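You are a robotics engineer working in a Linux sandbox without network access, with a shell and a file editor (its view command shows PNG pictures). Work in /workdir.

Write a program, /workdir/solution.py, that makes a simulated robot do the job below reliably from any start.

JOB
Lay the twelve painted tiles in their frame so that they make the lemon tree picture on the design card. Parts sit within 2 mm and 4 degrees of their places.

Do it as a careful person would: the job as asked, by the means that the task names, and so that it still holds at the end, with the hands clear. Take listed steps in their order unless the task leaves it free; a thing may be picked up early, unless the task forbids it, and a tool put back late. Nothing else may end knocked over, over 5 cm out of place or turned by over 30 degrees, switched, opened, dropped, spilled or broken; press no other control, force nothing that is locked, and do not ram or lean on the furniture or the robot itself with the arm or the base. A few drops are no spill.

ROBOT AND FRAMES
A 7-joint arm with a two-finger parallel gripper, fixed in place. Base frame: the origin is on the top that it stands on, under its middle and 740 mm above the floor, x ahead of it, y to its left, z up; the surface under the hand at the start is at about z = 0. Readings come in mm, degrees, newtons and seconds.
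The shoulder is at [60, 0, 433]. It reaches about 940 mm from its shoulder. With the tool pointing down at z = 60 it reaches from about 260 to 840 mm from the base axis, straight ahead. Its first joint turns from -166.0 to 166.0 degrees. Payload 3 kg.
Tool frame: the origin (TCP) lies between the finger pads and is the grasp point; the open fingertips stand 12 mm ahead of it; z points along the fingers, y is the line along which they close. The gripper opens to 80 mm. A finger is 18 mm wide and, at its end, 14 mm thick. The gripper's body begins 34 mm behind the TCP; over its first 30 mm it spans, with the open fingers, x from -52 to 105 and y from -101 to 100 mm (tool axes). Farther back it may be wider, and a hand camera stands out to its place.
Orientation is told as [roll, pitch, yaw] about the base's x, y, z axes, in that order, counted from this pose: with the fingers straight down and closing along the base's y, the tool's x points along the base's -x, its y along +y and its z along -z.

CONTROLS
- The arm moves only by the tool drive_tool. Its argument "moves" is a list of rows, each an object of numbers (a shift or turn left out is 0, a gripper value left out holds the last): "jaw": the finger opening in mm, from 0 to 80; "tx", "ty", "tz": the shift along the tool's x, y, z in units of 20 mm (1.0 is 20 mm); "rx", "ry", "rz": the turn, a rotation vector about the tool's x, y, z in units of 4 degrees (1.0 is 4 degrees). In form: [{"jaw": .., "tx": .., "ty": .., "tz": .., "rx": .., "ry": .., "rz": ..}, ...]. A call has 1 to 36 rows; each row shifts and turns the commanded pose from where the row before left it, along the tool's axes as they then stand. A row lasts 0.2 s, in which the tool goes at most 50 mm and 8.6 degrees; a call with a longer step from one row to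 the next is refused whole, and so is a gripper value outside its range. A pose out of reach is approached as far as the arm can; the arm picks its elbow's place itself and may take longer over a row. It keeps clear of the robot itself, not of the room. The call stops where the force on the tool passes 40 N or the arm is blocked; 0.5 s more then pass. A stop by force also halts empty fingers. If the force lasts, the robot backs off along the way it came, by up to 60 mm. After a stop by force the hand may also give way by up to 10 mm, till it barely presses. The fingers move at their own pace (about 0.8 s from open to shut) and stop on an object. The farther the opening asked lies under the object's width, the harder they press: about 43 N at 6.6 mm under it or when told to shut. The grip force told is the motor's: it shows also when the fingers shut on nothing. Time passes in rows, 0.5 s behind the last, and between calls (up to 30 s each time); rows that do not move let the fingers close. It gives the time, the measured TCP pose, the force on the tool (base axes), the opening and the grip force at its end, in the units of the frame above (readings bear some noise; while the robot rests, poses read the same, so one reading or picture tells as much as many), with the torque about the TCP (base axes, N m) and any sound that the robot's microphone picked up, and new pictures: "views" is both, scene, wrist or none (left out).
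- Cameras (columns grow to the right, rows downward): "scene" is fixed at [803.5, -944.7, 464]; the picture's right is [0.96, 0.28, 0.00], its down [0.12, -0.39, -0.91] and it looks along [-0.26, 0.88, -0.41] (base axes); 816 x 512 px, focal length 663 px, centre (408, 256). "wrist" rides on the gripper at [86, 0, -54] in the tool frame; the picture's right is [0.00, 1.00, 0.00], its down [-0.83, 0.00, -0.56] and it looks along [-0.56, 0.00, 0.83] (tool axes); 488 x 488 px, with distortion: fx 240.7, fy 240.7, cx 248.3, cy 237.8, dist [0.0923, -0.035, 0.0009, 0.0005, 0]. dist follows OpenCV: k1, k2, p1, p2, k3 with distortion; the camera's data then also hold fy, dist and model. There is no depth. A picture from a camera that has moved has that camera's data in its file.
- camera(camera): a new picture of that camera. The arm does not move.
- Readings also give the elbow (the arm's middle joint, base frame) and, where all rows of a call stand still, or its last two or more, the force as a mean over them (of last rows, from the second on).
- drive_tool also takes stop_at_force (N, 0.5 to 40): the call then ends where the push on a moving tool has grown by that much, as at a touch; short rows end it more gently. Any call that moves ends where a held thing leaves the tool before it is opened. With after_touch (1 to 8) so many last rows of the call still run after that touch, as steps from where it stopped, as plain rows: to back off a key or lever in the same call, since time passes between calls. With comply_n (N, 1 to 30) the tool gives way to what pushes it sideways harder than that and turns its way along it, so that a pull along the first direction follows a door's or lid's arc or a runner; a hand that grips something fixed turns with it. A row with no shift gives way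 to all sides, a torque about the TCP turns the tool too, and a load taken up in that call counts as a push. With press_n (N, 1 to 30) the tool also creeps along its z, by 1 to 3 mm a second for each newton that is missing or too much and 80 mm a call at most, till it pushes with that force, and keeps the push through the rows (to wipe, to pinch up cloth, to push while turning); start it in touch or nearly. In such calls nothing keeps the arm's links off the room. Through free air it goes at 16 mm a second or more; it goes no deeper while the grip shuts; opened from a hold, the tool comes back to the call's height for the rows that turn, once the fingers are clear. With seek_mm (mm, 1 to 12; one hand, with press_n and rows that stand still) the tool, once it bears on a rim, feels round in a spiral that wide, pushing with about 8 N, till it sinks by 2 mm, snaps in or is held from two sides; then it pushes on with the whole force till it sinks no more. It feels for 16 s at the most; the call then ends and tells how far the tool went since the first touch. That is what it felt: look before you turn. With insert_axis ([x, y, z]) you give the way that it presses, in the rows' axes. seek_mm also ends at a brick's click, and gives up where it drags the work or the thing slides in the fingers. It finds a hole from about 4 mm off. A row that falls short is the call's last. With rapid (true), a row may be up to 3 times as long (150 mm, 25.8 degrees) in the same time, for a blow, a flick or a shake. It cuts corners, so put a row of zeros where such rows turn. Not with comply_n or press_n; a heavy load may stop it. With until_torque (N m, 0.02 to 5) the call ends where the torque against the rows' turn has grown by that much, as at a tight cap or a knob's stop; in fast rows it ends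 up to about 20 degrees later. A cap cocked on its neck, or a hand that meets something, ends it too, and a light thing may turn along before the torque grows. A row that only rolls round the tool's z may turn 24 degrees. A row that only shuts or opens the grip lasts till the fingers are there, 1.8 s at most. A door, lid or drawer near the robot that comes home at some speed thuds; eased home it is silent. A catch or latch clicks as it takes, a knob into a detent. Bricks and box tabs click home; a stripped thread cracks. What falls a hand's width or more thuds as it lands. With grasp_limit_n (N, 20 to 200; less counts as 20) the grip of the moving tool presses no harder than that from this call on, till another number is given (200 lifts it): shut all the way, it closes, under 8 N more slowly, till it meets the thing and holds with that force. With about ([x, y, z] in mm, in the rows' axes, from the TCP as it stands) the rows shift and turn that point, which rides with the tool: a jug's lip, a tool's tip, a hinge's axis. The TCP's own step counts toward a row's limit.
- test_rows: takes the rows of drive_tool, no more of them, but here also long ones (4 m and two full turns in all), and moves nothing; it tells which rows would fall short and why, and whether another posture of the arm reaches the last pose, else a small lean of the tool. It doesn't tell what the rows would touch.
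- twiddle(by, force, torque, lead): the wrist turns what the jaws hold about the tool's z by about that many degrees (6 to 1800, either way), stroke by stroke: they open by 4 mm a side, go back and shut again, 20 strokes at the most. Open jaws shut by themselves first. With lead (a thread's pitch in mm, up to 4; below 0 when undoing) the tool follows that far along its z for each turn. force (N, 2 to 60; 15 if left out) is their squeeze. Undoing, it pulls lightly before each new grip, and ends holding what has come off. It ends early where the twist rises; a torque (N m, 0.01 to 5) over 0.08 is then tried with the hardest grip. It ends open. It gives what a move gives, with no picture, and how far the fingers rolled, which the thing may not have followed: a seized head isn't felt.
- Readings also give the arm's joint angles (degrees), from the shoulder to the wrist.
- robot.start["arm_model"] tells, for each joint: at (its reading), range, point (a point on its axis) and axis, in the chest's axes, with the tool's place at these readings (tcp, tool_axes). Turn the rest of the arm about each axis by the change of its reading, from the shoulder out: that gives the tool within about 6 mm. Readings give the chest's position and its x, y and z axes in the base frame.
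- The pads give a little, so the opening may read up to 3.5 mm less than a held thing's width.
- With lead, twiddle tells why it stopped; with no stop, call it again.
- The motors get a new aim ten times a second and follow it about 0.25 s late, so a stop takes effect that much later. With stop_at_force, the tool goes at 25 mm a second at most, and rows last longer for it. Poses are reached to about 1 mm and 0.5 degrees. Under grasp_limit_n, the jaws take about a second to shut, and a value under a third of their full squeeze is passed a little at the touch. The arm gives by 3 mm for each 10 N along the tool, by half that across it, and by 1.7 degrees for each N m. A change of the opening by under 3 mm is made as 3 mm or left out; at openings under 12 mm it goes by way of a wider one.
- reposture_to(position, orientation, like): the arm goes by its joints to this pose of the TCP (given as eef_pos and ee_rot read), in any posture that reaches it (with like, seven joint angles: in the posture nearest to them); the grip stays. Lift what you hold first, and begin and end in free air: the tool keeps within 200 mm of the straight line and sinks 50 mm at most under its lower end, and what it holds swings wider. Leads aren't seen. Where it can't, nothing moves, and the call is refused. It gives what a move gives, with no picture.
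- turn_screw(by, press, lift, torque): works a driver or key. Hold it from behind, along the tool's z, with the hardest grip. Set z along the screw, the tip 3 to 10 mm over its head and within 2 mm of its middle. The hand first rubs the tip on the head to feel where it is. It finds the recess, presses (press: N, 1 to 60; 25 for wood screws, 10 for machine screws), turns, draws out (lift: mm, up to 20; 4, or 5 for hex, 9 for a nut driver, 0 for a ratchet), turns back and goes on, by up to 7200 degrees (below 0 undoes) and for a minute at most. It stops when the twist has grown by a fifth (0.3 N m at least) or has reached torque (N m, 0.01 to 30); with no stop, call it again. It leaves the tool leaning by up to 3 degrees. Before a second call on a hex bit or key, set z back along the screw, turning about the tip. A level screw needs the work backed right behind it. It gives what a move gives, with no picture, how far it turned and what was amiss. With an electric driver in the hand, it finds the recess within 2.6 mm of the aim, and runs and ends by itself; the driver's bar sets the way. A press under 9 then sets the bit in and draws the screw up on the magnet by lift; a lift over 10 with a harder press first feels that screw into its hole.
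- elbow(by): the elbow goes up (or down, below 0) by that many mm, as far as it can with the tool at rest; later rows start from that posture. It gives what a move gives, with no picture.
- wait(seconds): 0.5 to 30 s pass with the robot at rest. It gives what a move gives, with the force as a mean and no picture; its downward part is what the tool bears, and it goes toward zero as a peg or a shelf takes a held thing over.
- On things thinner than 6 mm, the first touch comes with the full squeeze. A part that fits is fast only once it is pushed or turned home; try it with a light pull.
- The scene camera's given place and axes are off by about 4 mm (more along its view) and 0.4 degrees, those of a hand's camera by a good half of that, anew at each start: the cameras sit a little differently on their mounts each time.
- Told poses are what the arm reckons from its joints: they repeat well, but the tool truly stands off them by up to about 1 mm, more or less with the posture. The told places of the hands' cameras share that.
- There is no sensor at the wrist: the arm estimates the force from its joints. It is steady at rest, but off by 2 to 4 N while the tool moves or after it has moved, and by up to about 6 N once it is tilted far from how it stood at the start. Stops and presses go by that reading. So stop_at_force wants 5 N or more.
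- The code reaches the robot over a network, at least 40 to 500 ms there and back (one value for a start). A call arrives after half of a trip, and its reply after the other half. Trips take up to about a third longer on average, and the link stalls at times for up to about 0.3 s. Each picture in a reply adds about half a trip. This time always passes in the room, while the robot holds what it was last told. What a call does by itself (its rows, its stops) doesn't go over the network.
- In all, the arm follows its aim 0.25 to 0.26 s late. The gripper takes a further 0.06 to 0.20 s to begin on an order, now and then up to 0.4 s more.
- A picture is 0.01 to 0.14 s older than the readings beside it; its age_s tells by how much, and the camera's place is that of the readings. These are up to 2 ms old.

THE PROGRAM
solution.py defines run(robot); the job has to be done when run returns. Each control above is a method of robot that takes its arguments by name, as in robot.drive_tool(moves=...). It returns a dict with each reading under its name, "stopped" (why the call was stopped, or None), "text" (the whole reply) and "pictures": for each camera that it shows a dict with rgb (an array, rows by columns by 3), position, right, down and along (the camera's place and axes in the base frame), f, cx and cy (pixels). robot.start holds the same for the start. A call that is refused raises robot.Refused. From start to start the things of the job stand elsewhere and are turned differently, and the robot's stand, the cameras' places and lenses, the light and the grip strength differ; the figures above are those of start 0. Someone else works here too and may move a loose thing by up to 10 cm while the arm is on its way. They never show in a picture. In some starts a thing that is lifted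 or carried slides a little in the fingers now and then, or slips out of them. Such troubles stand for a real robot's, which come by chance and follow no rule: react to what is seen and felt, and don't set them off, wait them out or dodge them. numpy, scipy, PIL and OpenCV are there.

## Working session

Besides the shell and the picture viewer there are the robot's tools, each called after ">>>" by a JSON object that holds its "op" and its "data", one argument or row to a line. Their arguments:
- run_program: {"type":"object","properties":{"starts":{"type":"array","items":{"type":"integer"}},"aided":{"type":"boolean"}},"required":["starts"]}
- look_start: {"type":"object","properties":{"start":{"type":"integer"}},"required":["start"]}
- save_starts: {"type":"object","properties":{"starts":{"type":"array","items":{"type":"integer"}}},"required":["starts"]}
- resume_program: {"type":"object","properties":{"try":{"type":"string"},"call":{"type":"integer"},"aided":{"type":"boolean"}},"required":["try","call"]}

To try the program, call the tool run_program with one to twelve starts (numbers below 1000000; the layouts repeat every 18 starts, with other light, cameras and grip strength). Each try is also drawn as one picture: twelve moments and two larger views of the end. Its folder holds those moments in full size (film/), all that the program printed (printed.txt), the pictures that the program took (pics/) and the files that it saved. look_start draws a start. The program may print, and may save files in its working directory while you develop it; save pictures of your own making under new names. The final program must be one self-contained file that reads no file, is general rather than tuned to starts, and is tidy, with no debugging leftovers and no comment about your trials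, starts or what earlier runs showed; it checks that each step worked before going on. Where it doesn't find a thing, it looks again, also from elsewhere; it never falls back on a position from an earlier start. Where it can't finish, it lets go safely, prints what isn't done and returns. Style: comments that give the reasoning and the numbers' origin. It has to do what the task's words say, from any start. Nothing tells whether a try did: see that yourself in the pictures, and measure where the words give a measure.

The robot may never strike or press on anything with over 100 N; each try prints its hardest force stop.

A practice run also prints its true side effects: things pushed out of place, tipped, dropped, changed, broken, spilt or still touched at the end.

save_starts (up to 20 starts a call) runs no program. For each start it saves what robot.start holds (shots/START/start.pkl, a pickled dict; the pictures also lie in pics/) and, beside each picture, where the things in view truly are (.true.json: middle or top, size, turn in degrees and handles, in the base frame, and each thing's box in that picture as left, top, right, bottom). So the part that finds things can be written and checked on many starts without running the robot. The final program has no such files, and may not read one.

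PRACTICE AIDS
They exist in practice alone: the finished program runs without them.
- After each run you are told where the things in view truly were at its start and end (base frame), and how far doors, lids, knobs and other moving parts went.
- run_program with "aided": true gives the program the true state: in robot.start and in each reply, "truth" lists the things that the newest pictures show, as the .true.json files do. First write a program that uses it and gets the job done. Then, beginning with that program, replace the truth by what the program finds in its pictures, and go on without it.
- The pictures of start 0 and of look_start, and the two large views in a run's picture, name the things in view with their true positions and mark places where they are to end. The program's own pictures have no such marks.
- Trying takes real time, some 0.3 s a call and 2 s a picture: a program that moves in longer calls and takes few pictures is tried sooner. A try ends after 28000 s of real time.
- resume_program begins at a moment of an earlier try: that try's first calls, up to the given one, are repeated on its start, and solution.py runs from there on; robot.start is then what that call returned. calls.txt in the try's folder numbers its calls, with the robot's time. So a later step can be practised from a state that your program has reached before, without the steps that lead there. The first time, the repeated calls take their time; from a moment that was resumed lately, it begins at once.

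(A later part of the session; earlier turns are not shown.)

```bash
cd /workdir; cat src/a_head.py src/b_vision.py
```

```text
"""Lay twelve painted tiles in their frame as the design card shows them.

The picture is read off the card with the hand camera and cut into twelve cells. The cells
tell which tile is which and which way up it lies. A tile is taken by the top few millimetres
of its sides, so that it is already in its pocket when the fingertips come level with its
neighbours. One picture over the pocket measures both the held tile and the frame, so the
camera's and the arm's errors cancel. Each tile is looked at again once it is let go.

Lengths are in mm, angles in degrees. A pose is [x, y, z, roll, pitch, yaw] in the base frame.
The hand's own axes have z up when the fingers point down; its camera is then on the -x side.
"""
import collections
import contextlib
import copy
import itertools

import cv2
import numpy as np
from scipy.spatial.transform import Rotation

# Tiles, measured in hand camera pictures. Their pose is that of the middle of the painted face.
TILE = 54.0
TILE_THICK = 12.7           # they differ a little, from 12.0 to 13.4

# The frame. Its pose is that of the middle of the lattice's top. The widths come from
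# hand camera pictures, the heights from touching floor, ribs and rim with a fingertip.
COLUMNS, ROWS = 4, 3
PITCH = 58.0
POCKET = 55.5               # so a tile has 0.75 mm of play to each side
LINING = (238.0, 180.0)     # the grey lattice, out to the wooden rim
FRAME = (266.0, 208.0)
FLOOR_Z, RIB_Z, RIM_Z = 12.0, 18.0, 20.0
SEATED_Z = FLOOR_Z + TILE_THICK
CELLS = range(COLUMNS * ROWS)   # numbered row by row from the picture's top left

# The card, measured in hand camera pictures. Its pose is that of the middle of its picture.
CARD_LEAN = 60.0
CARD_MIDDLE_Z = 126.5
CARD_CELL = 82.8
CARD_BORDER = 9.4           # width of the picture's blue border
CARD_WIDTH, CARD_DEPTH, CARD_HEIGHT = 360.0, 193.0, 265.0

# The hand, from the robot's description.
TIP = 12.0                  # fingertips under the TCP
CAMERA = np.array([-86.0, 0.0, 54.0])
CAMERA_LEAN = 34.0          # with the hand pitched by this the camera looks straight down
TOOL_AXES = np.diag([-1.0, 1.0, -1.0])      # the tool's axes in the hand's
SHOULDER = np.array([60.0, 0.0, 433.0])
UP = np.array([0.0, 0.0, 1.0])


# ---------------------------------------------------------------------------------------------
# Poses and fitting
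# ---------------------------------------------------------------------------------------------

def level(x, y, z, yaw):
    return np.array([x, y, z, 0.0, 0.0, yaw])


def axes(pose):
    """The axes of one pose or of many, as matrix columns."""
    return Rotation.from_euler("xyz", np.asarray(pose, float)[..., 3:], degrees=True).as_matrix()


def to_base(pose, points):
    return np.asarray(points, float) @ axes(pose).T + pose[:3]


def to_local(pose, points):
    return (np.asarray(points, float) - pose[:3]) @ axes(pose)


def wrap(angle, period=360.0):
    return (angle + period / 2) % period - period / 2


def pose_of(position, matrix, yaw_near=0.0):
    angles = Rotation.from_matrix(matrix).as_euler("xyz", degrees=True)
    angles[..., 2] = yaw_near + wrap(angles[..., 2] - yaw_near)
    return np.concatenate([position, angles], -1)


def spin(vector):
    return Rotation.from_rotvec(vector, degrees=True)


def leaning(position, lean, yaw):
    """Poses that are turned by yaw and then leant by a rotation vector in the base's axes."""
    return pose_of(position, (spin(lean) * spin(np.multiply.outer(yaw, UP))).as_matrix(), yaw)


def compose(outer, inner):
    """The base pose of something whose pose is given in the axes of outer."""
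    return pose_of(to_base(outer, inner[:3]), axes(outer) @ axes(inner), outer[5] + inner[5])


def relative(outer, pose):
    """A base pose told in the axes of outer."""
    return pose_of(to_local(outer, pose[:3]), axes(outer).T @ axes(pose), pose[5] - outer[5])


def inverse(pose):
    return relative(pose, np.zeros(6))


def shifted(pose, by):
    return pose + np.r_[by, 0.0, 0.0, 0.0]


def raised(pose, by):
    return shifted(pose, UP * by)


def heading(yaw):
    angle = np.radians(yaw)
    return np.stack([np.cos(angle), np.sin(angle), np.zeros_like(angle)], -1)


def bearing(point):
    """The direction in which the arm reaches for a point."""
    point = np.asarray(point)
    return np.degrees(np.arctan2(point[..., 1], point[..., 0] - SHOULDER[0]))


def apart(a, b):
    return float(np.hypot(a[0] - b[0], a[1] - b[1]))


def slope(pose):
    return np.degrees(np.arccos(np.clip(axes(pose)[..., 2, 2], -1.0, 1.0)))


def corners(low, high):
    return np.array(list(itertools.product(*zip(low, high))), float)


def grid(width, height, step):
    """Points of a centred rectangle in the xy plane, laid out like the pixels of a picture."""
    nx, ny = round(width / step), round(height / step)
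    x, y = np.meshgrid((np.arange(nx) - (nx - 1) / 2) * step, ((ny - 1) / 2 - np.arange(ny)) * step)
    return np.stack([x, y, np.zeros_like(x)], -1)


def cell_middle(cell, pitch=PITCH):
    row, column = divmod(cell, COLUMNS)
    return np.array([column - (COLUMNS - 1) / 2, (ROWS - 1) / 2 - row, 0.0]) * pitch


def fit(residuals, start, spread, expected=None, rounds=6, step=0.2):
    """Gauss-Newton fit of residuals that are scaled to about 1, with outliers weighed down.

    Each parameter is drawn to its expected value as if that were known within its spread;
    a spread of 0 holds it where it is.
    """
    x = np.array(start, float)
    expected = x.copy() if expected is None else np.asarray(expected, float)
    spread = np.asarray(spread, float)
    free = np.flatnonzero(spread)
    pull = 1.0 / spread[free] ** 2
    for _ in range(rounds):
        error = residuals(x)
        slopes = np.stack([residuals(x + step * np.eye(len(x))[i]) - error for i in free], 1) / step
        weighed = slopes / (1.0 + (error[:, None] / 2.0) ** 2)
        change = np.linalg.solve(weighed.T @ slopes + np.diag(pull),
                                 -weighed.T @ error - pull * (x - expected)[free])
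        x[free] += change
        if np.abs(change).max() < 0.02:
            break
    return x


# ---------------------------------------------------------------------------------------------
# Pictures
# ---------------------------------------------------------------------------------------------

FAR_OFF = 3000.0    # a pixel position that stands for anything far outside the picture


def finger_hulls(hand, jaw):
    """Pad and stem of both fingers, each as the corners of a convex piece."""
    half = jaw / 2
    pad = corners((-10, half - 1, -TIP), (10, half + 15, 12))
    stem = np.r_[corners((-10, half + 5, 8), (10, half + 16, 12)),
                 corners((-12, half, 26), (12, half + 28, 40))]
    return [to_base(hand, piece * [1, side, 1]) for piece in (pad, stem) for side in (1, -1)]


def told_place(picture):
    """The camera's pose as the picture tells it, with x to the right, y down and z ahead."""
    return pose_of(picture["position"], np.stack([picture["right"], picture["down"], picture["along"]], 1))


class View:
    """A picture with its camera. The hand's camera is placed by the hand's pose and its mount."""

    def __init__(self, picture, hand=None, mount=None, jaw=None):
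        self.rgb = picture["rgb"].astype(np.float32)
        self.lens = picture
        self.hand, self.jaw = hand, jaw
        self.open = np.ones(self.rgb.shape[:2], np.uint8)
        self.place(told_place(picture) if hand is None else compose(hand, mount))
        if hand is not None:    # the hand's body fills the picture's lower edge
            body = self.project(to_base(hand, (-22.0, 0.0, 34.0)))
            self.open[int(body[1]) - 8:] = 0

    def place(self, camera):
        self.origin, self.axes = camera[:3], axes(camera)

    def project(self, points):
        """Pixels of base points; far outside the picture for points that the lens cannot see."""
        local = (np.asarray(points, float) - self.origin) @ self.axes
        depth = np.maximum(local[..., 2], 1.0)
        x, y = local[..., 0] / depth, local[..., 1] / depth
        r2 = x * x + y * y
        if "dist" in self.lens:
            k1, k2, p1, p2, k3 = self.lens["dist"]
            r2 = np.minimum(r2, 2.2)    # the polynomial folds back beyond the picture's corners
            gain = 1 + r2 * (k1 + r2 * (k2 + r2 * k3))
            x, y = (x * gain + 2 * p1 * x * y + p2 * (r2 + 2 * x * x),
                    y * gain + 2 * p2 * x * y + p1 * (r2 + 2 * y * y))
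        pixels = np.stack([self.lens["cx"] + self.lens["f"] * x,
                           self.lens["cy"] + self.lens.get("fy", self.lens["f"]) * y], -1)
        return np.where(local[..., 2:] > 1.0, np.clip(pixels, -FAR_OFF, FAR_OFF), FAR_OFF)

    def ray(self, pixel):
        """Direction through a pixel, without the distortion: good enough for a first guess."""
        x, y = (np.asarray(pixel) - (self.lens["cx"], self.lens["cy"])) / self.lens["f"]
        return self.axes @ (x, y, 1.0)

    def middle_on_table(self):
        """A point of the table round which a picture from above shows the most."""
        ray = self.ray((self.lens["cx"], self.lens["cy"] - 60.0))
        return self.origin - ray * self.origin[2] / min(ray[2], -0.5)

    def without(self, hulls):
        """A copy of this view that leaves out what convex things hide, and some pixels round them."""
        view = copy.copy(self)
        view.open = self.open.copy()
        for hull in hulls:
            # Corners may lie behind the camera, so take what is in front of it of all lines between them.
            pixels = self.project(np.linspace(hull[:, None], hull[None], 25)).reshape(-1, 2)
            pixels = pixels[np.abs(pixels).max(1) < FAR_OFF]
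            if len(pixels):
                border = cv2.convexHull(np.round(pixels).astype(np.int32))
                cv2.fillConvexPoly(view.open, border, 0)
                cv2.polylines(view.open, [border], True, 0, 4)
        return view

    def coarseness(self, point):
        """The width of a pixel at a point, in mm."""
        return float(np.linalg.norm(point[:3] - self.origin) / self.lens["f"])

    def sample(self, points, image=None):
        """Values of the picture (or an image made of it) at a 2-D array of base points,
        and which of the points are in sight."""
        pixels = self.project(points).astype(np.float32)
        values = cv2.remap(self.rgb if image is None else image, pixels, None, cv2.INTER_LINEAR,
                           borderMode=cv2.BORDER_REPLICATE)
        return values, cv2.remap(self.open, pixels, None, cv2.INTER_NEAREST) > 0


def blur(image, sigma):
    return cv2.GaussianBlur(image, (0, 0), sigma, borderType=cv2.BORDER_REFLECT)


class Edges:
    """Where a picture shows the edges of a flat model.

    Each model point has a normal in the model's xy plane along which a grey image gets brighter,
    or a colour image changes in any way. The steepest rise within reach of the point is taken,
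    if it is at least least per mm.
    """

    def __init__(self, view, image, pose, points, normals, reach, least):
        self.view = view
        self.model_normals = normals
        along = np.cross(UP, normals)
        offsets = np.linspace(-reach, reach, 25)
        across = points[:, None] + offsets[:, None] * normals[:, None]
        strips = [view.sample(to_base(pose, across + t * along[:, None]), image)
                  for t in (-3.0, -1.5, 0.0, 1.5, 3.0)]
        rise = np.gradient(np.mean([values for values, _ in strips], 0), offsets, axis=1)
        rise = cv2.blur(rise, (5, 1), borderType=cv2.BORDER_REPLICATE)
        if rise.ndim == 3:
            rise = np.linalg.norm(rise, axis=2)
        top = np.clip(rise.argmax(1), 1, len(offsets) - 2)
        before, peak, after = (rise[np.arange(len(top)), top + i] for i in (-1, 0, 1))
        self.in_sight = np.all([seen for _, seen in strips], (0, 2))
        self.found = self.in_sight & (peak > least) & (peak >= before) & (peak >= after)
        between = 0.5 * (before - after) / np.minimum(before - 2 * peak + after, -1e-6)
        spot = points + (offsets[top] + between * (offsets[1] - offsets[0]))[:, None] * normals
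        self.points = points[self.found]
        self.pixels = view.project(to_base(pose, spot[self.found]))
        tangent = view.project(to_base(pose, (spot + along)[self.found])) - self.pixels
        self.normals = tangent[:, ::-1] * (1, -1) / np.linalg.norm(tangent, axis=1)[:, None]

    def misses(self, pose):
        """How many pixels each found edge lies off the model at this pose."""
        return ((self.view.project(to_base(pose, self.points)) - self.pixels) * self.normals).sum(1)


def outline(width, height, spacing, short=6.0):
    """Points along the sides of a centred rectangle, short of its corners, and outward normals."""
    points, normals = [], []
    for normal, depth, length in (((1, 0, 0), width, height), ((-1, 0, 0), width, height),
                                  ((0, 1, 0), height, width), ((0, -1, 0), height, width)):
        for t in np.linspace(short - length / 2, length / 2 - short, round(length / spacing)):
            points.append(np.multiply(normal, depth / 2) + t * np.cross(UP, normal))
            normals.append(normal)
    return np.array(points), np.array(normals, float)


# ---------------------------------------------------------------------------------------------
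# The card
# ---------------------------------------------------------------------------------------------

def card_pose(x, y, yaw):
    return np.array([x, y, CARD_MIDDLE_Z, CARD_LEAN, 0.0, yaw])


def card_hull(card):
    """The corners of the card and of its prop's foot."""
    front, run = -card[2] / np.tan(np.radians(CARD_LEAN)), CARD_HEIGHT / np.tan(np.radians(CARD_LEAN))
    return to_base(level(*card[:2], 0.0, card[5]),
                   [(side * CARD_WIDTH / 2, front + y, z) for side in (-1, 1)
                    for y, z in ((0.0, 0.0), (run, CARD_HEIGHT), (run, 0.0))])


def fit_card(view, pose, spread):
    """Fit the edges of the blue border. Gives the pose and the share of the border that fits."""
    width, height = COLUMNS * CARD_CELL, ROWS * CARD_CELL
    outer, outward = outline(width, height, 10.0, 16.0)
    points = np.r_[outer + 0.3 * outward, outer - CARD_BORDER * outward]    # 0.3: a printed hairline
    normals = np.r_[outward, -outward]
    red = np.ascontiguousarray(view.rgb[..., 0])    # dark in the border, bright on both sides
    expected = pose
    for reach in (9.0, 5.0, 3.0):
        edges = Edges(view, red, pose, points, normals, reach, 3.0)
        if edges.found.sum() < 20:
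            return pose, 0.0
        pose = fit(lambda p: edges.misses(p) / (reach / 10), pose, spread, expected)
    return pose, np.sum(np.abs(edges.misses(pose)) < 1.5) / len(points)


def find_card(view):
    """The card's pose from its blue border, or None."""
    red, green, blue = np.moveaxis(blur(view.rgb, 0.7), -1, 0)
    mask = ((blue > 1.5 * red + 10) & (blue > 1.15 * green) & (view.open > 0)).astype(np.uint8)
< truncated lines 349-350 >
...0)

    def off_blue(pose):
        pixels, seen = view.sample(to_base(pose, ring)[None], distance)
        return np.where(seen, pixels * view.coarseness(pose), 15.0)[0]

    # Try the card at all distances and turns behind each of the largest blue patches.
    boxes = cv2.connectedComponentsWithStats(cv2.dilate(mask, np.ones((5, 5), np.uint8)))[2][1:]
    guesses = []
    for left, top, width, height, _ in sorted(boxes, key=lambda box: -box[2] * box[3])[:3]:
        ray = view.ray((left + width / 2, top + height / 2))
        facing = np.degrees(np.arctan2(ray[1], ray[0])) - 90
        for far, turn in itertools.product(np.geomspace(200, 2500, 48), range(-70, 71, 14)):
            guesses.append(card_pose(*(view.origin + far * ray)[:2], facing + turn))
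    guesses.sort(key=lambda pose: np.minimum(off_blue(pose), 30.0).mean())
    best, best_share = None, 0.3    # the arm or the picture's edge may hide half of the border
    for guess in guesses[:6]:
        rough = fit(lambda p: off_blue(p) / 4.0, guess, (60, 60, 8, 0, 0, 20), rounds=25, step=0.5)
        pose, share = fit_card(view, rough, (30, 30, 8, 1, 0.5, 10))
        if share > best_share and abs(pose[2] - CARD_MIDDLE_Z) < 30:
            best, best_share = pose, share
    return best


# ---------------------------------------------------------------------------------------------
# The tiles
# ---------------------------------------------------------------------------------------------

FACE_STEP = 0.75            # mm between the samples of a tile's face
FACE_SIZE = TILE - 4.0      # without the rounded edge and what blurs in over it
FACE = grid(FACE_SIZE, FACE_SIZE, FACE_STEP)
# A tile correlates with its own cell by over 0.8, or 0.6 under a lamp's glare, and with others by
# under 0.6. So finding a tile takes a better match than seeing it again where it is expected.
FOUND, STILL_THERE = 0.8, 0.6
# Brightness, red against green, and yellow against blue. Glare is white, so brightness counts half.
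CHANNELS = np.array([[0.29, 0.29, 0.29], [0.71, -0.71, 0.0], [0.41, 0.41, -0.82]], np.float32)

# How far a pose may be off a guess: flat on a level surface, or lying anyhow.
FLAT = (10.0, 10.0, 0.0, 0.0, 0.0, 15.0)
ANYHOW = (10.0, 10.0, 12.0, 15.0, 15.0, 15.0)


def read_design(view, card):
    """The twelve faces as the card shows them. A tile lacks the part of its cell in the joint."""
    faces = [view.sample(to_base(card, FACE * CARD_CELL / PITCH + cell_middle(cell, CARD_CELL)))
             for cell in CELLS]
    return [face for face, _ in faces], min(seen.mean() for _, seen in faces)


def pattern(face, seen, grain):
    """A face's detail at the scale of grain (mm), freed of its lighting and scaled to unit size."""
    weight = seen.astype(np.float32)

    def smooth(image, sigma):
        total = blur(image * weight[..., None], sigma / FACE_STEP).reshape(image.shape)
        return total / (blur(weight, sigma / FACE_STEP)[..., None] + 1e-4)

    colour = face @ CHANNELS.T
    detail = smooth(colour, grain) - smooth(colour, 4 * grain)
    # Shadow and glare weaken parts of a face, so the contrast is evened out.
    power = smooth(np.mean(detail ** 2, -1, keepdims=True), 5.0)
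    detail = (detail / np.sqrt(power + 0.3 * power[seen].mean() + 1e-6))[::2, ::2][seen[::2, ::2]]
    return detail.ravel() / (np.sqrt(np.mean(detail ** 2)) + 1e-6)


def tile_hull(tile, depth=TILE_THICK):
    return to_base(tile, corners((-TILE / 2, -TILE / 2, -depth), (TILE / 2, TILE / 2, 0.0)))


def in_sight(view, tile):
    return view.sample(to_base(tile, FACE[::4, ::4]))[1].mean() > 0.7


def fit_face(view, face, pose, spread):
    """Move a tile's pose until its face fits the picture. Gives the pose and the correlation."""
    def look(p):
        return view.sample(to_base(p, FACE))

    expected, match = pose, 0.0
    for grain in (2.5, np.clip(0.8 * view.coarseness(pose), 1.0, 2.0)):
        seen = look(pose)[1]
        if seen.mean() < 0.5:
            return pose, 0.0
        wanted = pattern(face, seen, grain)
        # Neighbouring samples are not independent, hence the weight well under 1 / noise.
        pose = fit(lambda p: (pattern(look(p)[0], seen, grain) - wanted) / (0.8 * grain),
                   pose, spread, expected, rounds=10, step=0.25)
        match = float(np.mean(pattern(look(pose)[0], seen, grain) * wanted))
        if match < 0.45:
            break
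    return pose, match


def fit_outline(view, pose, spread):
    """Refine a tile's pose by its outline, which is truer than the painting (good to 1 mm).

    Also gives the number of outline points that fit.
    """
    points, outward = outline(TILE, TILE, 3.5, 5.0)
    # A side that shows as a thin strip has two edges that cannot be told apart, so it is left out.
    # The paint runs 0.7 mm down a side that shows; elsewhere the rounded edge makes the outline.
    to_camera = to_local(pose, view.origin) - points
    strip = (SEATED_Z - RIB_Z) * (to_camera * outward).sum(1) / to_camera[:, 2]
    clear = (strip < 0.0) | (strip > 2.0)
    points, outward = (points - np.outer(np.where(strip > 0.0, 0.7, 0.3), UP))[clear], outward[clear]
    expected = pose
    for reach in (1.8, 1.4, 1.2):   # well short of a neighbour's edge, 4 mm away
        edges = Edges(view, view.rgb, pose, points, outward, reach, 8.0)
        if edges.found.sum() < 20:
            return pose, 0
        pose = fit(lambda p: edges.misses(p) / (0.25 * reach), pose, spread, expected, step=0.05)
    return pose, np.sum(np.abs(edges.misses(pose)) < 0.5)


def measure_tile(view, face, guesses, spread, least=STILL_THERE):
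    """The pose of the tile with this face if it lies near one of the guesses, else None."""
    poses, best = [], least
    for guess in guesses:
        # The painting alone may put the height 5 mm wrong, so the guess's own height is tried too.
        fits = [fit_face(view, face, guess, freedom) for freedom in sorted({FLAT, spread})]
        match = max(match for _, match in fits)
        if match > best:
            poses, best = [pose for pose, other in fits if other > match - 0.06], match
        if best > 0.93:     # the sun still matches by up to 0.9 when it is a quarter turn off
            break
    if not poses:
        return None
    if view.coarseness(poses[0]) > 1.0:
        return poses[0]
    return max((fit_outline(view, pose, spread) for pose in poses), key=lambda found: found[1])[0]


def top_view(view, middle, height, size, step):
    """The level plane at a height as seen from straight above, and where it is in sight."""
    points = grid(size, size, step / 2) + (middle[0], middle[1], height)
    image, seen = view.sample(points)
    shape = (len(points) // 2,) * 2
    return (cv2.resize(image, shape, interpolation=cv2.INTER_AREA),
            cv2.resize(seen.astype(np.float32), shape, interpolation=cv2.INTER_AREA) > 0.9)


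def turned(image, yaw):
    """A top view with the direction yaw made its right, by a turn about its middle."""
    middle = (len(image) - 1) / 2
    matrix = cv2.getRotationMatrix2D((middle, middle), -float(yaw), 1.0)
    return cv2.warpAffine(image, matrix, image.shape[1::-1], borderMode=cv2.BORDER_REPLICATE)


def window_pose(middle, height, yaw, step, image, window, row, column):
    """The pose of a window whose top left corner is at (row, column) of a turned top view."""
    x = (column + window[1] / 2 - image.shape[1] / 2) * step
    y = (image.shape[0] / 2 - row - window[0] / 2) * step
    return compose(level(middle[0], middle[1], height, yaw), level(x, y, 0.0, 0.0))


def unit_rows(patches):
    patches = patches - patches.mean((1, 2), keepdims=True)
    rows = patches.reshape(len(patches), -1)
    return rows / (np.linalg.norm(rows, axis=1, keepdims=True) + 1e-6)


def spot_tiles(view, faces, cells, middle, size, height=TILE_THICK):
    """For each of the cells, the few rough poses at which a picture looks most like its tile."""
    count = 12
    step = FACE_SIZE / count
    image, seen = top_view(view, middle, height, size, step)
    image = blur(image, 0.6)
    # Bare wood is of one hue, and every tile has several: only such places are worth trying.
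    hue = np.log((image[..., 2] + 20) / (image[..., 0] + 20))
    box = (count - 2, count - 2)
    varied = cv2.blur(hue ** 2, box) - cv2.blur(hue, box) ** 2 > 0.07 ** 2
    worth = (varied & (cv2.blur(seen.astype(np.float32), box) > 0.8)).astype(np.float32)
    small = [blur(cv2.resize(faces[cell], (count, count), interpolation=cv2.INTER_AREA), 0.6)
             for cell in cells]
    wanted = unit_rows(np.array([np.rot90(face, k) for face in small for k in range(4)]))
    hits = {cell: [] for cell in cells}
    for yaw in np.arange(0.0, 90.0, 10.0):
        windows = np.lib.stride_tricks.sliding_window_view(turned(image, yaw), (count, count, 3))
        inside = turned(worth, yaw)[count // 2:, count // 2:][:len(windows), :len(windows)]
        rows, columns = np.nonzero(inside > 0.5)
        if not len(rows):
            continue
        scores = np.concatenate([unit_rows(windows[rows[i:i + 4000], columns[i:i + 4000], 0]) @ wanted.T
                                 for i in range(0, len(rows), 4000)])
        for index, best in enumerate(scores.argmax(0)):
            pose = window_pose(middle, height, yaw, step, image, (count, count), rows[best], columns[best])
            pose[5] += 90.0 * (index % 4)
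            hits[cells[index // 4]].append((scores[best, index], pose))
    spots = {cell: [] for cell in cells}
    for cell in cells:
        for score, pose in sorted(hits[cell], key=lambda hit: -hit[0]):
            known = any(apart(pose, other) < 15 and abs(wrap(pose[5] - other[5])) < 45 for other in spots[cell])
            if score > 0.6 and not known and len(spots[cell]) < 4:
                spots[cell].append(pose)
    return spots


# ---------------------------------------------------------------------------------------------
# The frame
# ---------------------------------------------------------------------------------------------

def colour_kinds(image):
    """How much each pixel looks like the frame's brown rim, its grey lattice and the table."""
    # Log ratios to green hardly change with the light. Measured (red, blue): rim (0.3, -0.35),
    # table (0.2, -0.6), lattice (0, 0), each within about 0.08 in red and 0.2 in blue.
    red, blue = (np.log((image[..., i] + 8) / (image[..., 1] + 8)) for i in (0, 2))
    brown = np.clip((red + 0.3 * blue - 0.07) / 0.08, 0, 1) * (blue < -0.1)
    grey = np.clip((0.3 - np.abs(red) - np.abs(blue)) / 0.15, 0, 1)
    wood = (1 - brown) * (blue < -0.3) * (red > 0.03)
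    return np.dstack([brown, grey, wood]).astype(np.float32)


def spot_frame(view, middle, size, filled=()):
    """The rough pose, up to half a turn, at which a picture looks most like the frame.

    Also gives a score, which is 1 for a whole frame in plain sight and near 0 for no frame.
    """
    step = 4.0
    image, seen = top_view(view, middle, RIB_Z, size, step)
    kinds = colour_kinds(image) * seen[..., None]

    def within(points, extent):
        return np.all(np.abs(points[..., :2]) < np.divide(extent, 2), -1)

    points = grid(FRAME[0] + 38, FRAME[1] + 40, 1.0)
    whole, lining = within(points, FRAME), within(points, LINING)
    votes = np.zeros(points.shape, np.float32)
    votes[lining] = np.array([-1.0, 1.0, -1.0]) * 0.35 / lining.sum()
    for cell in filled:     # a tile may show any colour but the table's
        votes[within(points - cell_middle(cell), (PITCH, PITCH))] *= (0, 0, 1)
    votes[whole & ~lining] = np.array([1.0, -1.0, -1.0]) * 0.45 / (whole & ~lining).sum()
    votes[~whole] = np.array([0.0, -1.0, 1.0]) * 0.2 / (~whole).sum()
    votes = cv2.resize(votes, None, fx=1 / step, fy=1 / step, interpolation=cv2.INTER_AREA) * step ** 2

    def attempt(yaw):
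        scores = cv2.matchTemplate(turned(kinds, yaw), votes, cv2.TM_CCORR)
        row, column = np.unravel_index(scores.argmax(), scores.shape)
        return (window_pose(middle, RIB_Z, yaw, step, kinds, votes.shape, row, column),
                float(scores[row, column]))

    rough = max(map(attempt, np.arange(0, 360 if filled else 180, 6)), key=lambda hit: hit[1])[0]
    return max(map(attempt, rough[5] + np.arange(-4, 5)), key=lambda hit: hit[1])


def lattice_edges(view, pose, empty, reach):
    """The rims of the empty pockets: the ribs' tops are brighter than the walls and the floor."""
    points, outward = outline(POCKET, POCKET, 9.0, 8.0)
    return Edges(view, view.rgb.mean(-1), pose,
                 np.concatenate([points + cell_middle(cell) for cell in empty]),
                 np.tile(outward, (len(empty), 1)), reach, 6.0)


def seat_pose(frame, cell):
    return compose(frame, level(*cell_middle(cell)[:2], SEATED_Z - RIB_Z, 0.0))


def measure_frame(view, guess, laid):
    """The frame's pose if it lies within some 6 mm of the guess, else None.

    laid holds the faces of the tiles in it, by cell. Those tiles give its pose to within their
    play, and the rims of the empty pockets then give it to about 0.1 mm.
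    """
    guess, spread = level(*guess[:2], RIB_Z, guess[5]), (10.0, 10.0, 0.5, 0.2, 0.2, 3.0)
    shown = [cell for cell in laid if in_sight(view, seat_pose(guess, cell))]
    tiles = {cell: measure_tile(view, laid[cell], [seat_pose(guess, cell)], FLAT) for cell in shown}
    tiles = {cell: tile for cell, tile in tiles.items() if tile is not None}
    if 2 * len(tiles) < len(shown):
        return None

    def tile_misses(pose):
        return np.ravel([tile_hull(seat_pose(pose, cell))[1::2, :2] - tile_hull(tile)[1::2, :2]
                         for cell, tile in tiles.items()])

    pose = fit(tile_misses, guess, spread) if tiles else guess
    empty = [cell for cell in CELLS if cell not in laid]
    for reach in ((2.0, 1.2) if tiles else (7.0, 4.0, 2.0, 1.2)) if empty else ():
        bare = view.without(tile_hull(seat_pose(pose, cell), SEATED_Z - RIB_Z) for cell in laid)
        edges = lattice_edges(bare, pose, empty, reach)
        if edges.found.sum() < 8:
            return pose if len(tiles) > 1 else None
        pose = fit(lambda p: np.r_[edges.misses(p) / (0.25 * reach), tile_misses(p)], pose, spread, guess, step=0.05)
    if tiles:
        return pose
    # Edges of every direction have to fit. They would do so one pocket further on too,
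    # but there the rim would not be brown.
    fitting = np.zeros(len(edges.found), bool)
    fitting[edges.found] = np.abs(edges.misses(pose)) < 1.0
    sides = [edges.in_sight & (edges.model_normals @ heading(yaw) > 0.5) for yaw in (0, 90, 180, 270)]
    rim, seen = view.sample(to_base(pose, outline(*np.add(FRAME, LINING) / 2, 6.0)[0] + (RIM_Z - RIB_Z) * UP)[None])
    if all(fitting[side].sum() >= 0.4 * side.sum() for side in sides) and fitting.sum() >= 20 \
            and colour_kinds(rim)[seen, 0].sum() > 0.7 * seen.sum():
        return pose
    return None
```

```bash
cd /workdir; cat src/c_arm.py
```

```text
# ---------------------------------------------------------------------------------------------
# Reach and room
# ---------------------------------------------------------------------------------------------

# From the arm's model: shoulder to elbow, elbow to wrist, and the wrist's place relative to the
# TCP. The forearm's joint axis lies 12 degrees off the line from the elbow to the wrist.
UPPER_ARM, FOREARM, FOREARM_KINK = 326.6, 392.8, 12.1
WRIST_BACK, WRIST_ASIDE = 207.0, 88.0


def unit(vectors):
    return vectors / np.linalg.norm(vectors, axis=-1, keepdims=True)


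def arm_shape(poses):
    """Wrist, elbow and slack of the arm in its plain elbow-up posture, for many hand poses.

    The slack is how far (mm or degrees) the tightest limit is away, below 0 out of reach.
    """
    frames = axes(poses)
    back = frames[:, :, 2]
    span = poses[:, :3] - SHOULDER
    outward = unit(span - (span * back).sum(1, keepdims=True) * back)
    wrist = poses[:, :3] + WRIST_BACK * back - WRIST_ASIDE * outward
    stretch = np.linalg.norm(wrist - SHOULDER, axis=1)
    line = unit(wrist - SHOULDER)
    above = unit(UP - line[:, 2:] * line)
    part = np.clip((stretch ** 2 + UPPER_ARM ** 2 - FOREARM ** 2) / (2 * stretch), -UPPER_ARM, UPPER_ARM)
    elbow = SHOULDER + part[:, None] * line + np.sqrt(UPPER_ARM ** 2 - part ** 2)[:, None] * above
    forearm = wrist - elbow
    joint6 = np.degrees(np.arctan2((forearm * outward).sum(1), -(forearm * back).sum(1))) - FOREARM_KINK
    joint7 = np.degrees(np.arctan2((outward * frames[:, :, 1]).sum(1), (outward * frames[:, :, 0]).sum(1)))
    nominal = bearing(poses) - poses[:, 5]      # yaw counts whole turns, as joint 7 does
    joint7 = nominal + wrap(joint7 - nominal)
    # The joints' ranges, less a reserve: the arm bends its elbow sideways as it sees fit.
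    slack = np.min([708.0 - stretch, stretch - 222.0, joint6 + 26.0, joint7 + 198.0, 108.0 - joint7,
                    155.0 - np.abs(bearing(poses))], 0)
    return wrist, elbow, slack


def unwound(poses):
    """The same poses, with that number of whole turns in their yaw which joint 7 can follow."""
    poses = np.array(poses, float)
    middle = bearing(poses) + 45.0
    poses[..., 5] = middle + wrap(poses[..., 5] - middle)
    return poses


def shell(low, high, spacing):
    """Points all over the surface of a box."""
    lines = [np.linspace(a, b, int(np.ceil((b - a) / spacing)) + 1) for a, b in zip(low, high)]
    points = np.array(list(itertools.product(*lines)))
    return points[np.any(np.isclose(points, low) | np.isclose(points, high), 1)]


# The hand behind the fingers, from the robot's description and from side views of it.
HAND = np.concatenate([
    shell((-24, -101, 34), (24, 101, 62), 24),          # body, which widens towards the wrist
    shell((-32, -104, 62), (32, 104, 100), 32),
    shell((-38, -110, 100), (38, 110, 142), 42),        # grip buttons and cable
    shell((30, -18, 40), (52, 18, 82), 22),             # box on the side away from the camera
    shell((-116, -15, 62), (-78, 15, 90), 30),          # camera
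    shell((-105, -15, 47), (-84, 15, 62), 30),
    shell((-78, -6, 74), (-32, 6, 100), 26),            # its bracket
])
TILE_POINTS = shell((-TILE / 2, -TILE / 2, -TILE_THICK), (TILE / 2, TILE / 2, 0.0), 13.5)


def hand_points(jaw, held=None):
    """Points all over the hand, and over the tile that it holds at the pose held."""
    half = jaw / 2
    finger = np.r_[shell((-9, half, -TIP), (9, half + 14, 10), 11), shell((-11, half, 22), (11, half + 27, 34), 27)]
    return np.concatenate([HAND, finger, finger * (1, -1, 1)] + ([] if held is None else [to_base(held, TILE_POINTS)]))


class Solid:
    """A convex obstacle: the points with normals . p <= limits in the axes of its pose."""

    def __init__(self, pose, low, high, cuts=()):
        normals = np.r_[np.eye(3), -np.eye(3), np.reshape([normal for normal, _ in cuts], (-1, 3))]
        self.normals = normals @ axes(pose).T
        self.limits = np.r_[high, np.negative(low), [limit for _, limit in cuts]] + self.normals @ pose[:3]
        self.corners = to_base(pose, corners(low, high))
        self.low, self.high = self.corners.min(0), self.corners.max(0)

    def distance(self, points):
        """Never more than the true distance of the points, and below 0 inside."""
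        return (points @ self.normals.T - self.limits).max(-1)


def card_solid(card):
    # Seen from the side, card and prop make a wedge. The picture's middle lies 72 mm behind its
    # front edge. 8 mm all round allow for the error of the card's pose.
    facing = (0.0, -np.sin(np.radians(CARD_LEAN)), np.cos(np.radians(CARD_LEAN)))
    return Solid(level(*card[:3], card[5]), (-CARD_WIDTH / 2 - 8, -80.0, -card[2] - 50),
                 (CARD_WIDTH / 2 + 8, CARD_DEPTH - 60.0, CARD_HEIGHT + 8 - card[2]), [(facing, 8.0)])


def tile_solid(tile):
    half = TILE / 2 + 2.0
    return Solid(tile, (-half, -half, -50.0), (half, half, 0.7))


def frame_solid(frame):
    x, y = np.divide(FRAME, 2) + 2.0
    return Solid(level(*frame[:2], 0.0, frame[5]), (-x, -y, -50.0), (x, y, RIM_Z))


# The robot's own stand, triangulated from the scene camera, with 4 mm added: a plate that juts
# out over the table, the drum under it, and the arm's foot on it.
ORIGIN = np.zeros(6)
PLATE = Solid(ORIGIN, (-204.0, -133.0, 66.0), (144.0, 224.0, 106.0))
STAND = [PLATE,
         Solid(ORIGIN, (-125, -125, -50), (125, 125, 70), [(heading(a), 125.0) for a in range(45, 360, 90)]),
         Solid(level(*SHOULDER, 0.0), (-150, -80, -340), (72, 80, 60),
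               [(heading(a), 76.0) for a in (-60, -30, 30, 60)])]


def room(points, solids):
    """The least distance of a set of points, or of each of many sets, from the solids."""
    least = np.full(points.shape[:-2], 100.0)
    low, high = points.min(-2), points.max(-2)
    for solid in solids:
        near = np.all((low < solid.high + 40.0) & (high > solid.low - 40.0), -1)
        least[near] = np.minimum(least[near], solid.distance(points[near]).min(-1))
    return least


def clearance(poses, points, solids):
    """For each hand pose, the least distance of the hand's points and the arm from the solids."""
    frames = axes(poses)
    hand = poses[:, None, :3] + points @ frames.transpose(0, 2, 1)
    least = np.minimum(room(hand, solids), hand[..., 2].min(1))     # the table is at z = 0
    # Balls along the last links and the forearm, whose shell bulges to one side near the wrist.
    wrist, elbow, _ = arm_shape(poses)
    balls = np.stack([poses[:, :3] + back * frames[:, :, 2] for back in (145.0, 190.0, 235.0)]
                     + [wrist + share * (elbow - wrist) for share in (0.0, 0.2, 0.4, 0.6, 0.8)], 1)
    for solid in solids:
        # The arm keeps its links clear of the stand by itself; elsewhere allow for its elbow swing.
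        radii = [48, 52, 52, 52, 52, 52, 52, 52] if solid in STAND else [48, 55, 55, 85, 105, 105, 90, 90]
        least = np.minimum(least, (solid.distance(balls) - radii).min(1))
    return least


def possible(poses, points, solids, reserve=0.5):
    """Which of the hand poses are within reach and clear of the solids, both with a reserve."""
    poses = unwound(poses)
    good = arm_shape(poses)[2] >= reserve
    if good.any():
        good[good] = clearance(poses[good], points, solids) >= reserve
    return good


def between(start, goal, stride, swing):
    """Poses from just after start to goal, at most stride mm and swing degrees apart."""
    # The lean is blended in the base's axes, so that it does not swing round with the yaw.
    a, b = (np.r_[pose[:3], (Rotation.from_matrix(axes(pose)) * spin(-pose[5] * UP)).as_rotvec(degrees=True), pose[5]]
            for pose in (start, goal))
    turn = np.linalg.norm(b[3:] - a[3:])
    count = max(1, int(np.ceil(max(np.linalg.norm(b[:3] - a[:3]) / stride, turn / swing))))
    blend = a + np.linspace(0.0, 1.0, count + 1)[1:, None] * (b - a)
    return leaning(blend[:, :3], blend[:, 3:6], blend[:, 6])


def effort(start, goal):
    """A move's length, with a degree of turn counted as the 2 mm that it moves the hand's ends."""
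    return float(np.hypot(np.linalg.norm(goal[:3] - start[:3]), 2.0 * np.linalg.norm(goal[3:] - start[3:])))


def find_route(start, goal, points, solids):
    """Waypoints from start to goal that keep within reach and off the solids, or None.

    A route is straight, or else it first draws away and last comes in without turning.
    """
    ends = np.array([start, goal])
    end_room, end_slack = clearance(ends, points, solids), arm_shape(ends)[2]
    checked = {}

    def passable(a, b, wanted):
        key = (a.tobytes(), b.tobytes())
        if key not in checked:
            poses = between(a, b, 15.0, 6.0)
            # Near an end that is tight in itself, ask only that the way gets no tighter.
            away = np.array([[effort(pose, end) for end in ends] for pose in poses])
            slack = arm_shape(poses)[2] - np.minimum(0.0, (end_slack - 3.0 + 0.05 * away).min(1))
            checked[key] = slack.min() >= 0 and (clearance(poses, points, solids),
                                                 (end_room - 1.0 + 0.1 * away).min(1))
        return checked[key] and np.all(checked[key][0] >= np.minimum(wanted, checked[key][1]))

    def stops(pose):
        aside = [np.zeros(3)] + [far * heading(a) for far in (70.0, 170.0) for a in range(0, 360, 45)]
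        heights = {max(pose[2], z) for z in (0.0, min(max(start[2], goal[2]), 150.0), CARD_HEIGHT + 75.0)}
        return [shifted(pose, step + UP * (z - pose[2])) for z in sorted(heights) for step in aside]

    def cost(route):
        # Height counts double: what slips from the fingers should not fall far.
        return sum(effort(a, b) + abs(a[2] - b[2]) for a, b in zip([start] + route, route))

    routes = sorted(([a, b, goal] for a in stops(start) for b in stops(goal)), key=lambda r: round(cost(r)))
    for wanted in (14.0, 3.0):
        for a, b, _ in [[start, goal, goal]] + routes:
            if passable(start, a, wanted) and passable(b, goal, wanted) and passable(a, b, wanted):
                return [b for a, b in zip([start, a, b], [a, b, goal]) if effort(a, b) > 0] or [goal]
    return None


# ---------------------------------------------------------------------------------------------
# The robot
# ---------------------------------------------------------------------------------------------

class Arm:
    """Moves by absolute poses, on a robot that takes only steps from its commanded pose."""

    def __init__(self, robot):
        self.robot = robot
        self.pose = np.zeros(6)
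        self.take(robot.start)
        self.pose[5] += 360.0 * np.round((bearing(self.pose) - self.joints[6] - self.pose[5]) / 360.0)
        self.aim = self.pose.copy()
        self.mount = relative(self.pose, told_place(robot.start["pictures"]["wrist"]))

    def take(self, reply):
        roll, pitch, yaw = reply["ee_rot"]
        self.pose = np.array([*reply["eef_pos"], roll, pitch, self.pose[5] + wrap(yaw - self.pose[5])])
        self.joints = reply["joint angles"]
        self.jaw = reply["gripper_width"]

    def rows(self, poses):
        rows = []
        for a, b in zip([self.aim, *poses], poses):
            tool = axes(a) @ TOOL_AXES
            shift = tool.T @ (b[:3] - a[:3]) / 20.0
            turn = Rotation.from_matrix(tool.T @ axes(b) @ TOOL_AXES).as_rotvec(degrees=True) / 4.0
            rows.append(dict(zip(("tx", "ty", "tz", "rx", "ry", "rz"), map(float, (*shift, *turn)))))
        return rows

    def drive(self, poses, jaw=None, **options):
        """Go through the poses, one row each. Tells whether the hand got to the last one."""
        for first in range(0, len(poses), 36):
            part = poses[first:first + 36]
            rows = self.rows(part)
            if jaw is not None:
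                rows[0]["jaw"] = float(jaw)
            reply = self.robot.drive_tool(moves=rows, **options)
            self.pose = part[-1]    # so that the yaw is read with the right number of whole turns
            self.take(reply)
            error = self.pose - part[-1]
            if reply["stopped"] or np.abs(error).max() > 4.0:
                self.aim = self.pose.copy()
                return False
            # The hand lands about 0.3 mm from the commanded pose, at random, so a reading tells
            # only part of where that is. After a long move, the reading is the better guess.
            self.aim = part[-1] + error * (0.35 if effort(self.aim, part[-1]) < 60.0 else 0.7)
        return True

    def move(self, waypoints, stride=40.0, jaw=None, **options):
        """Go along straight pieces, each with a gentle start and end."""
        poses = []
        for a, b in zip([self.aim, *waypoints], waypoints):
            piece = between(a, b, stride, 7.5 * min(1.0, stride / 30.0 + 0.2))
            if len(piece) > 2:
                first, last = piece[0] - a, piece[-1] - piece[-2]
                piece = np.r_[[a + 0.35 * first], piece[:-1], [b - 0.35 * last], [b]]
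            poses.extend(piece)
        return self.drive(poses, jaw, **options)

    def feel(self, goal, expected=0.0, stride=2.0):
        """Go slowly down to goal and stop at a touch. Tells whether there was one.

        The force reading drifts by nearly as much as a touch takes. So a stop more than
        expected mm over the goal counts only if the hand stops there again.
        """
        for _ in range(2):
            if self.drive(between(self.aim, goal, stride, 2.0), stop_at_force=6.0):
                return False
            if self.pose[2] < goal[2] + expected:
                break
        return True

    def wipe(self, shift):
        """Press straight down on what the hand touches and draw it along by shift."""
        # The force reading is off by up to 6 N, and the first rows stand still while it builds up.
        poses = [self.aim] * 4 + list(between(self.aim, shifted(self.aim, shift), 8.0, 1.0))
        self.drive(poses, press_n=9.0, insert_axis=list(map(float, -UP @ axes(self.aim) @ TOOL_AXES)))

    def unwind(self):
        """Take the plain posture, elbow up and forearm unturned, with the hand where it is."""
        turn = bearing(self.pose)
        like = [turn, self.joints[1], 0.0, self.joints[3], 0.0, 45.0, turn - self.pose[5]]
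        try:
            self.take(self.robot.reposture_to(position=self.pose[:3].tolist(), like=list(map(float, like)),
                                              orientation=wrap(self.pose[3:]).tolist()))
        except self.robot.Refused:  # nothing has moved, and the arm can go on as it is
            return
        self.aim = self.pose.copy()

    def set_jaw(self, opening):
        self.take(self.robot.drive_tool(moves=[{"jaw": float(opening)}]))

    def can_follow(self, waypoints):
        """Whether the robot itself finds the way within its reach and clear of its own body."""
        poses = np.concatenate([between(a, b, 400.0, 25.0) for a, b in zip([self.aim, *waypoints], waypoints)])
        return len(poses) > 36 or "fall short" not in self.robot.test_rows(moves=self.rows(poses))["text"]

    def look(self):
        # The picture comes with readings of the hand at rest. The camera is placed by those: its
        # own told place stands about 1 mm off them, by an amount that changes with the posture.
        reply = self.robot.drive_tool(moves=[{"tz": 0.0}], views="wrist")
        self.take(reply)
        return View(reply["pictures"]["wrist"], self.pose, self.mount, self.jaw)

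    def look_over(self):
        return View(self.robot.camera(camera="scene")["pictures"]["scene"])
```

```bash
cd /workdir; cat src/d_plan.py
```

```text
# ---------------------------------------------------------------------------------------------
# Planning
# ---------------------------------------------------------------------------------------------

OPEN_JAW = 64.0     # 5 mm of room to each side of a tile
HOVER = 45.0        # a held tile's height over the table: 20 mm over the tiles in the frame
SAFE_Z = 29.0       # nothing flat is as high as this; under it the hand feels its way


def outward_lean(points, angle):
    """The lean that points the fingers away from the arm's foot by angle, at these points.

    The hand never leans sideways. Near the straight wrist, that would flip the forearm over.
    """
    return np.asarray(angle, float)[..., None] * heading(bearing(points) - 90.0)


def viewpoints(target, distance, direction):
    """Hand poses that show the target from about that distance and direction, with their flaws."""
    # The middle of what the fingers leave of the picture is 12 degrees off the camera's axis.
    sight = spin((0.0, 12.0 - CAMERA_LEAN, 0.0)).apply(-UP)
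    lean, yaw, farther = np.transpose(list(itertools.product(range(-40, 41, 10), range(0, 360, 15), (1.0, 1.25))))
    places = np.tile(target, (len(yaw), 1))
    for _ in range(3):      # the lean's direction depends on the place, and the place on the lean
        frames = axes(leaning(places, outward_lean(places, lean), yaw))
        places = target - frames @ CAMERA - distance * farther[:, None] * (frames @ sight)
    off = np.degrees(np.arccos(np.clip(frames @ sight @ direction, -1.0, 1.0)))
    return unwound(pose_of(places, frames)), 0.3 * off ** 2 + 600.0 * (farther - 1.0) + 15.0 * np.abs(lean)


def shows_face(hand, tile):
    """Whether the hand's camera sees a tile's face within 60 degrees of square on."""
    return unit(to_base(hand, CAMERA) - tile[:3]) @ axes(tile)[:, 2] > 0.5


def setting_down(spot, held):
    """The upright hand's pose at which a tile, held at any slant, touches the table at spot."""
    hand = level(0.0, 0.0, 0.0, spot[5] - held[5])
    hull = tile_hull(compose(hand, held))
    return unwound(shifted(hand, (*(spot[:2] - hull[:, :2].mean(0)), -hull[:, 2].min())))


class Table:
    """What is known of the things on the table, and what the hand can do among them."""

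    def __init__(self):
        self.card = None
        self.faces = None
        self.frame = None
        self.loose = {}     # the pose of each tile that has been seen and is not in its place
        self.laid = set()
        self.ground = []    # points at which something stood, so that there is table

    def seat(self, cell):
        return seat_pose(self.frame, cell)

    def laid_faces(self):
        return {cell: self.faces[cell] for cell in self.laid}

    def note_tile(self, cell, tile):
        """A tile that lies on a rib or on the rim stands 6 mm higher or leans by 6 degrees or more."""
        if tile[2] < TILE_THICK + 3.2 and slope(tile) < 3.2:
            tile = level(*tile[:2], TILE_THICK, tile[5])
        off = None if self.frame is None else relative(self.seat(cell), tile)
        self.forget(cell)
        if off is not None and off[2] > -6.0 and max(*np.abs(off[:2]), off[2], slope(off), abs(wrap(off[5]))) < 3.2:
            self.laid.add(cell)
        else:
            self.loose[cell] = tile

    def forget(self, cell):
        self.laid.discard(cell)
        self.loose.pop(cell, None)

    def missing(self):
        return [cell for cell in CELLS if cell not in self.laid and cell not in self.loose]

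    def astray(self):
        """The tiles that have fallen onto something, so that they lie higher or aslant."""
        return [cell for cell, tile in self.loose.items() if tile[2] != TILE_THICK or self.on_frame(tile)]

    def tall_solids(self):
        if self.card is None:   # it may be anywhere
            return STAND + [Solid(ORIGIN, (-2000, -2000, -50), (2000, 2000, CARD_HEIGHT + 8))]
        return STAND + [card_solid(self.card)]

    def solids(self, but=None, frame=True):
        flat = [tile_solid(tile) for cell, tile in self.loose.items() if cell != but]
        if frame and self.frame is not None:
            flat += [frame_solid(self.frame)] + [tile_solid(self.seat(cell)) for cell in self.laid]
        return self.tall_solids() + flat

    def on_frame(self, tile):
        flat = level(*tile[:2], TILE_THICK, tile[5])
        return self.frame is not None and room(to_base(flat, TILE_POINTS), [frame_solid(self.frame)]) < -1.0

    def grips(self, cell):
        """Poses of the hand, in the tile's axes, with which the tile can be let into its pocket.

        The joints are too narrow for a finger. So the tips end 9 mm over the tile's underside,
        which is 2 mm down in the pocket when they meet a neighbour. Without one, they end 4 mm over
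        it, which does the same when they meet the rim.
        """
        for quarter in range(4):
            beside = any(abs(np.linalg.norm(gap) - PITCH) < 1.0 and abs(gap @ heading(90 * quarter)) < 1.0
                         for gap in (cell_middle(other) - cell_middle(cell) for other in self.laid))
            yield level(0.0, 0.0, TIP + (9.0 if beside else 4.0) - TILE_THICK, 90.0 * quarter)

    def holds(self, cell):
        """Poses of the upright hand, in the tile's axes, that merely get hold of it, the firmest first.

        The pads also hold a tile that lies aslant, once they reach under the top of its lower side.
        """
        tile = self.loose[cell]
        ways = itertools.product((7.0, 5.0, 3.0), (0.0, 10.0, -10.0, 18.0, -18.0), (0.0, 90.0, 180.0, 270.0))
        for depth, along, turn in sorted(ways, key=lambda way: 0.12 * abs(way[1]) - way[0]):
            across = compose(tile, level(*along * heading(turn), turn))
            top = across[2] - abs(axes(across)[2, 1]) * TILE / 2
            middle = to_base(across, -UP * TILE_THICK / 2)
            yield relative(tile, level(*middle[:2], top - depth + TIP, across[5]))

    def can_come_down(self, cell, hand, reserve=0.5):
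        """Whether the open hand can come straight down to a pose round this tile."""
        poses = [raised(hand, up) for up in (0.0, HOVER / 2, HOVER)]
        return possible(poses, hand_points(OPEN_JAW), self.solids(cell), reserve).all()

    def hover(self, cell, grip):
        """The hand's pose for measuring just before it lays a tile, or None if it cannot lay it.

        The hand stands off to the side, so that its camera sees the pocket past the tile.
        """
        place = compose(self.seat(cell), raised(grip, 4.0))
        points, solids = hand_points(OPEN_JAW, inverse(grip)), self.solids(cell, frame=False)
        for aside in (50.0, 25.0):
            hover = compose(place, level(aside, 0.0, HOVER - FLOOR_Z - 4.0, 0.0))
            if possible([place, raised(place, 20.0), hover], points, solids).all():
                return unwound(hover)
        return None

    def ways_to_lay(self, cell, tile, reserve=0.5):
        return [grip for grip in self.grips(cell)
                if self.can_come_down(cell, compose(tile, grip), reserve) and self.hover(cell, grip) is not None]

    def free_spots(self, cell, near):
        """Poses round near, the nearest first, at which a tile would lie free on the table."""
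        ground = cv2.convexHull(np.array(self.ground, np.float32))
        solids = self.solids(cell)
        for far, angle in [(0, 0), *itertools.product((25, 50, 80, 115, 155, 200, 250, 310), range(0, 360, 15))]:
            spot = shifted(level(*near[:2], TILE_THICK, near[5]), far * heading(angle))
            if cv2.pointPolygonTest(ground, tuple(spot[:2]), False) > 0 \
                    and room(to_base(spot, TILE_POINTS), solids) > 8.0:
                yield spot

    def touches(self, cell, tile, shift):
        """Poses in which the shut fingers bear on a tile's face and can draw it along by shift.

        They bear 13 mm ahead of its middle, so that it trails and does not turn. Leaning the
        hand gains reach, both outwards and towards the stand.
        """
        contact = to_base(tile, 13.0 * unit(shift) @ axes(tile) * (1, 1, 0))
        points, solids = hand_points(0.0), self.solids(cell)
        yaws = bearing(contact) + np.array([0.0, 90.0, -90.0, 180.0, 45.0, -45.0, 135.0])
        for lean in (0, 15, -15, 25, -25, 35, -35, -45):
            poses = leaning(np.zeros((len(yaws), 3)), outward_lean(contact + shift / 2, lean), yaws)
            # It is the lowest edge or corner of the fingertips that bears on the tile.
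            poses[:, :3] = contact - np.einsum("nij,nj->ni", axes(poses),
                                               np.sign(axes(poses)[:, 2].round(2)) * (-9.0, -14.0, -TIP))
            for stop in (0 * UP, shift, shift / 3, shift * 2 / 3, HOVER * UP, shift + HOVER * UP):
                if len(poses):
                    poses = poses[possible(shifted(poses, stop), points, solids)]
            # Joint 7 must not have to pass its end on the way.
            yield from (pose for pose in unwound(poses) if arm_shape(shifted(pose, shift)[None])[2][0] > 0)

    def slides(self, cell, tile, stages=1):
        """Ways to draw a tile over the table to where it can be taken: (hand pose, shift).

        With two stages, these are the first halves of ways round a corner.
        """
        solids = self.solids(cell)
        wanted = min(3.0, room(to_base(tile, TILE_POINTS), solids) - 0.3)
        spots = [spot for spot in self.free_spots(cell, tile) if apart(tile, spot) > 1.0]
        for spot in spots if stages == 1 else spots[::-3]:
            way = np.array([to_base(pose, TILE_POINTS) for pose in between(tile, spot, 8.0, 90.0)])
            if room(way, solids).min() < wanted:
                continue
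            if self.ways_to_lay(cell, spot, reserve=6.0) if stages == 1 else next(self.slides(cell, spot), None):
                shift = (spot[:3] - tile[:3]) * (1, 1, 0)
                yield from ((touch, shift) for touch in self.touches(cell, tile, shift))

    def stopovers(self, cell):
        """Ways to set a tile down where it can be taken with a grip to lay it: (hold, spot)."""
        tile = self.loose[cell]
        holds = [hold for hold in self.holds(cell) if self.can_come_down(cell, compose(tile, hold))]
        holds = sorted(holds, key=lambda hold: not shows_face(raised(compose(tile, hold), HOVER), tile))[:6]
        for spot in self.free_spots(cell, tile) if holds else ():
            for turn in (0, 45, -45, 90, -90, 135, -135, 180):
                spot = level(*spot[:3], tile[5] + turn)
                if self.ways_to_lay(cell, spot, 6.0):
                    yield from ((hold, spot) for hold in holds
                                if self.can_come_down(cell, setting_down(spot, inverse(hold)), 3.0))
```

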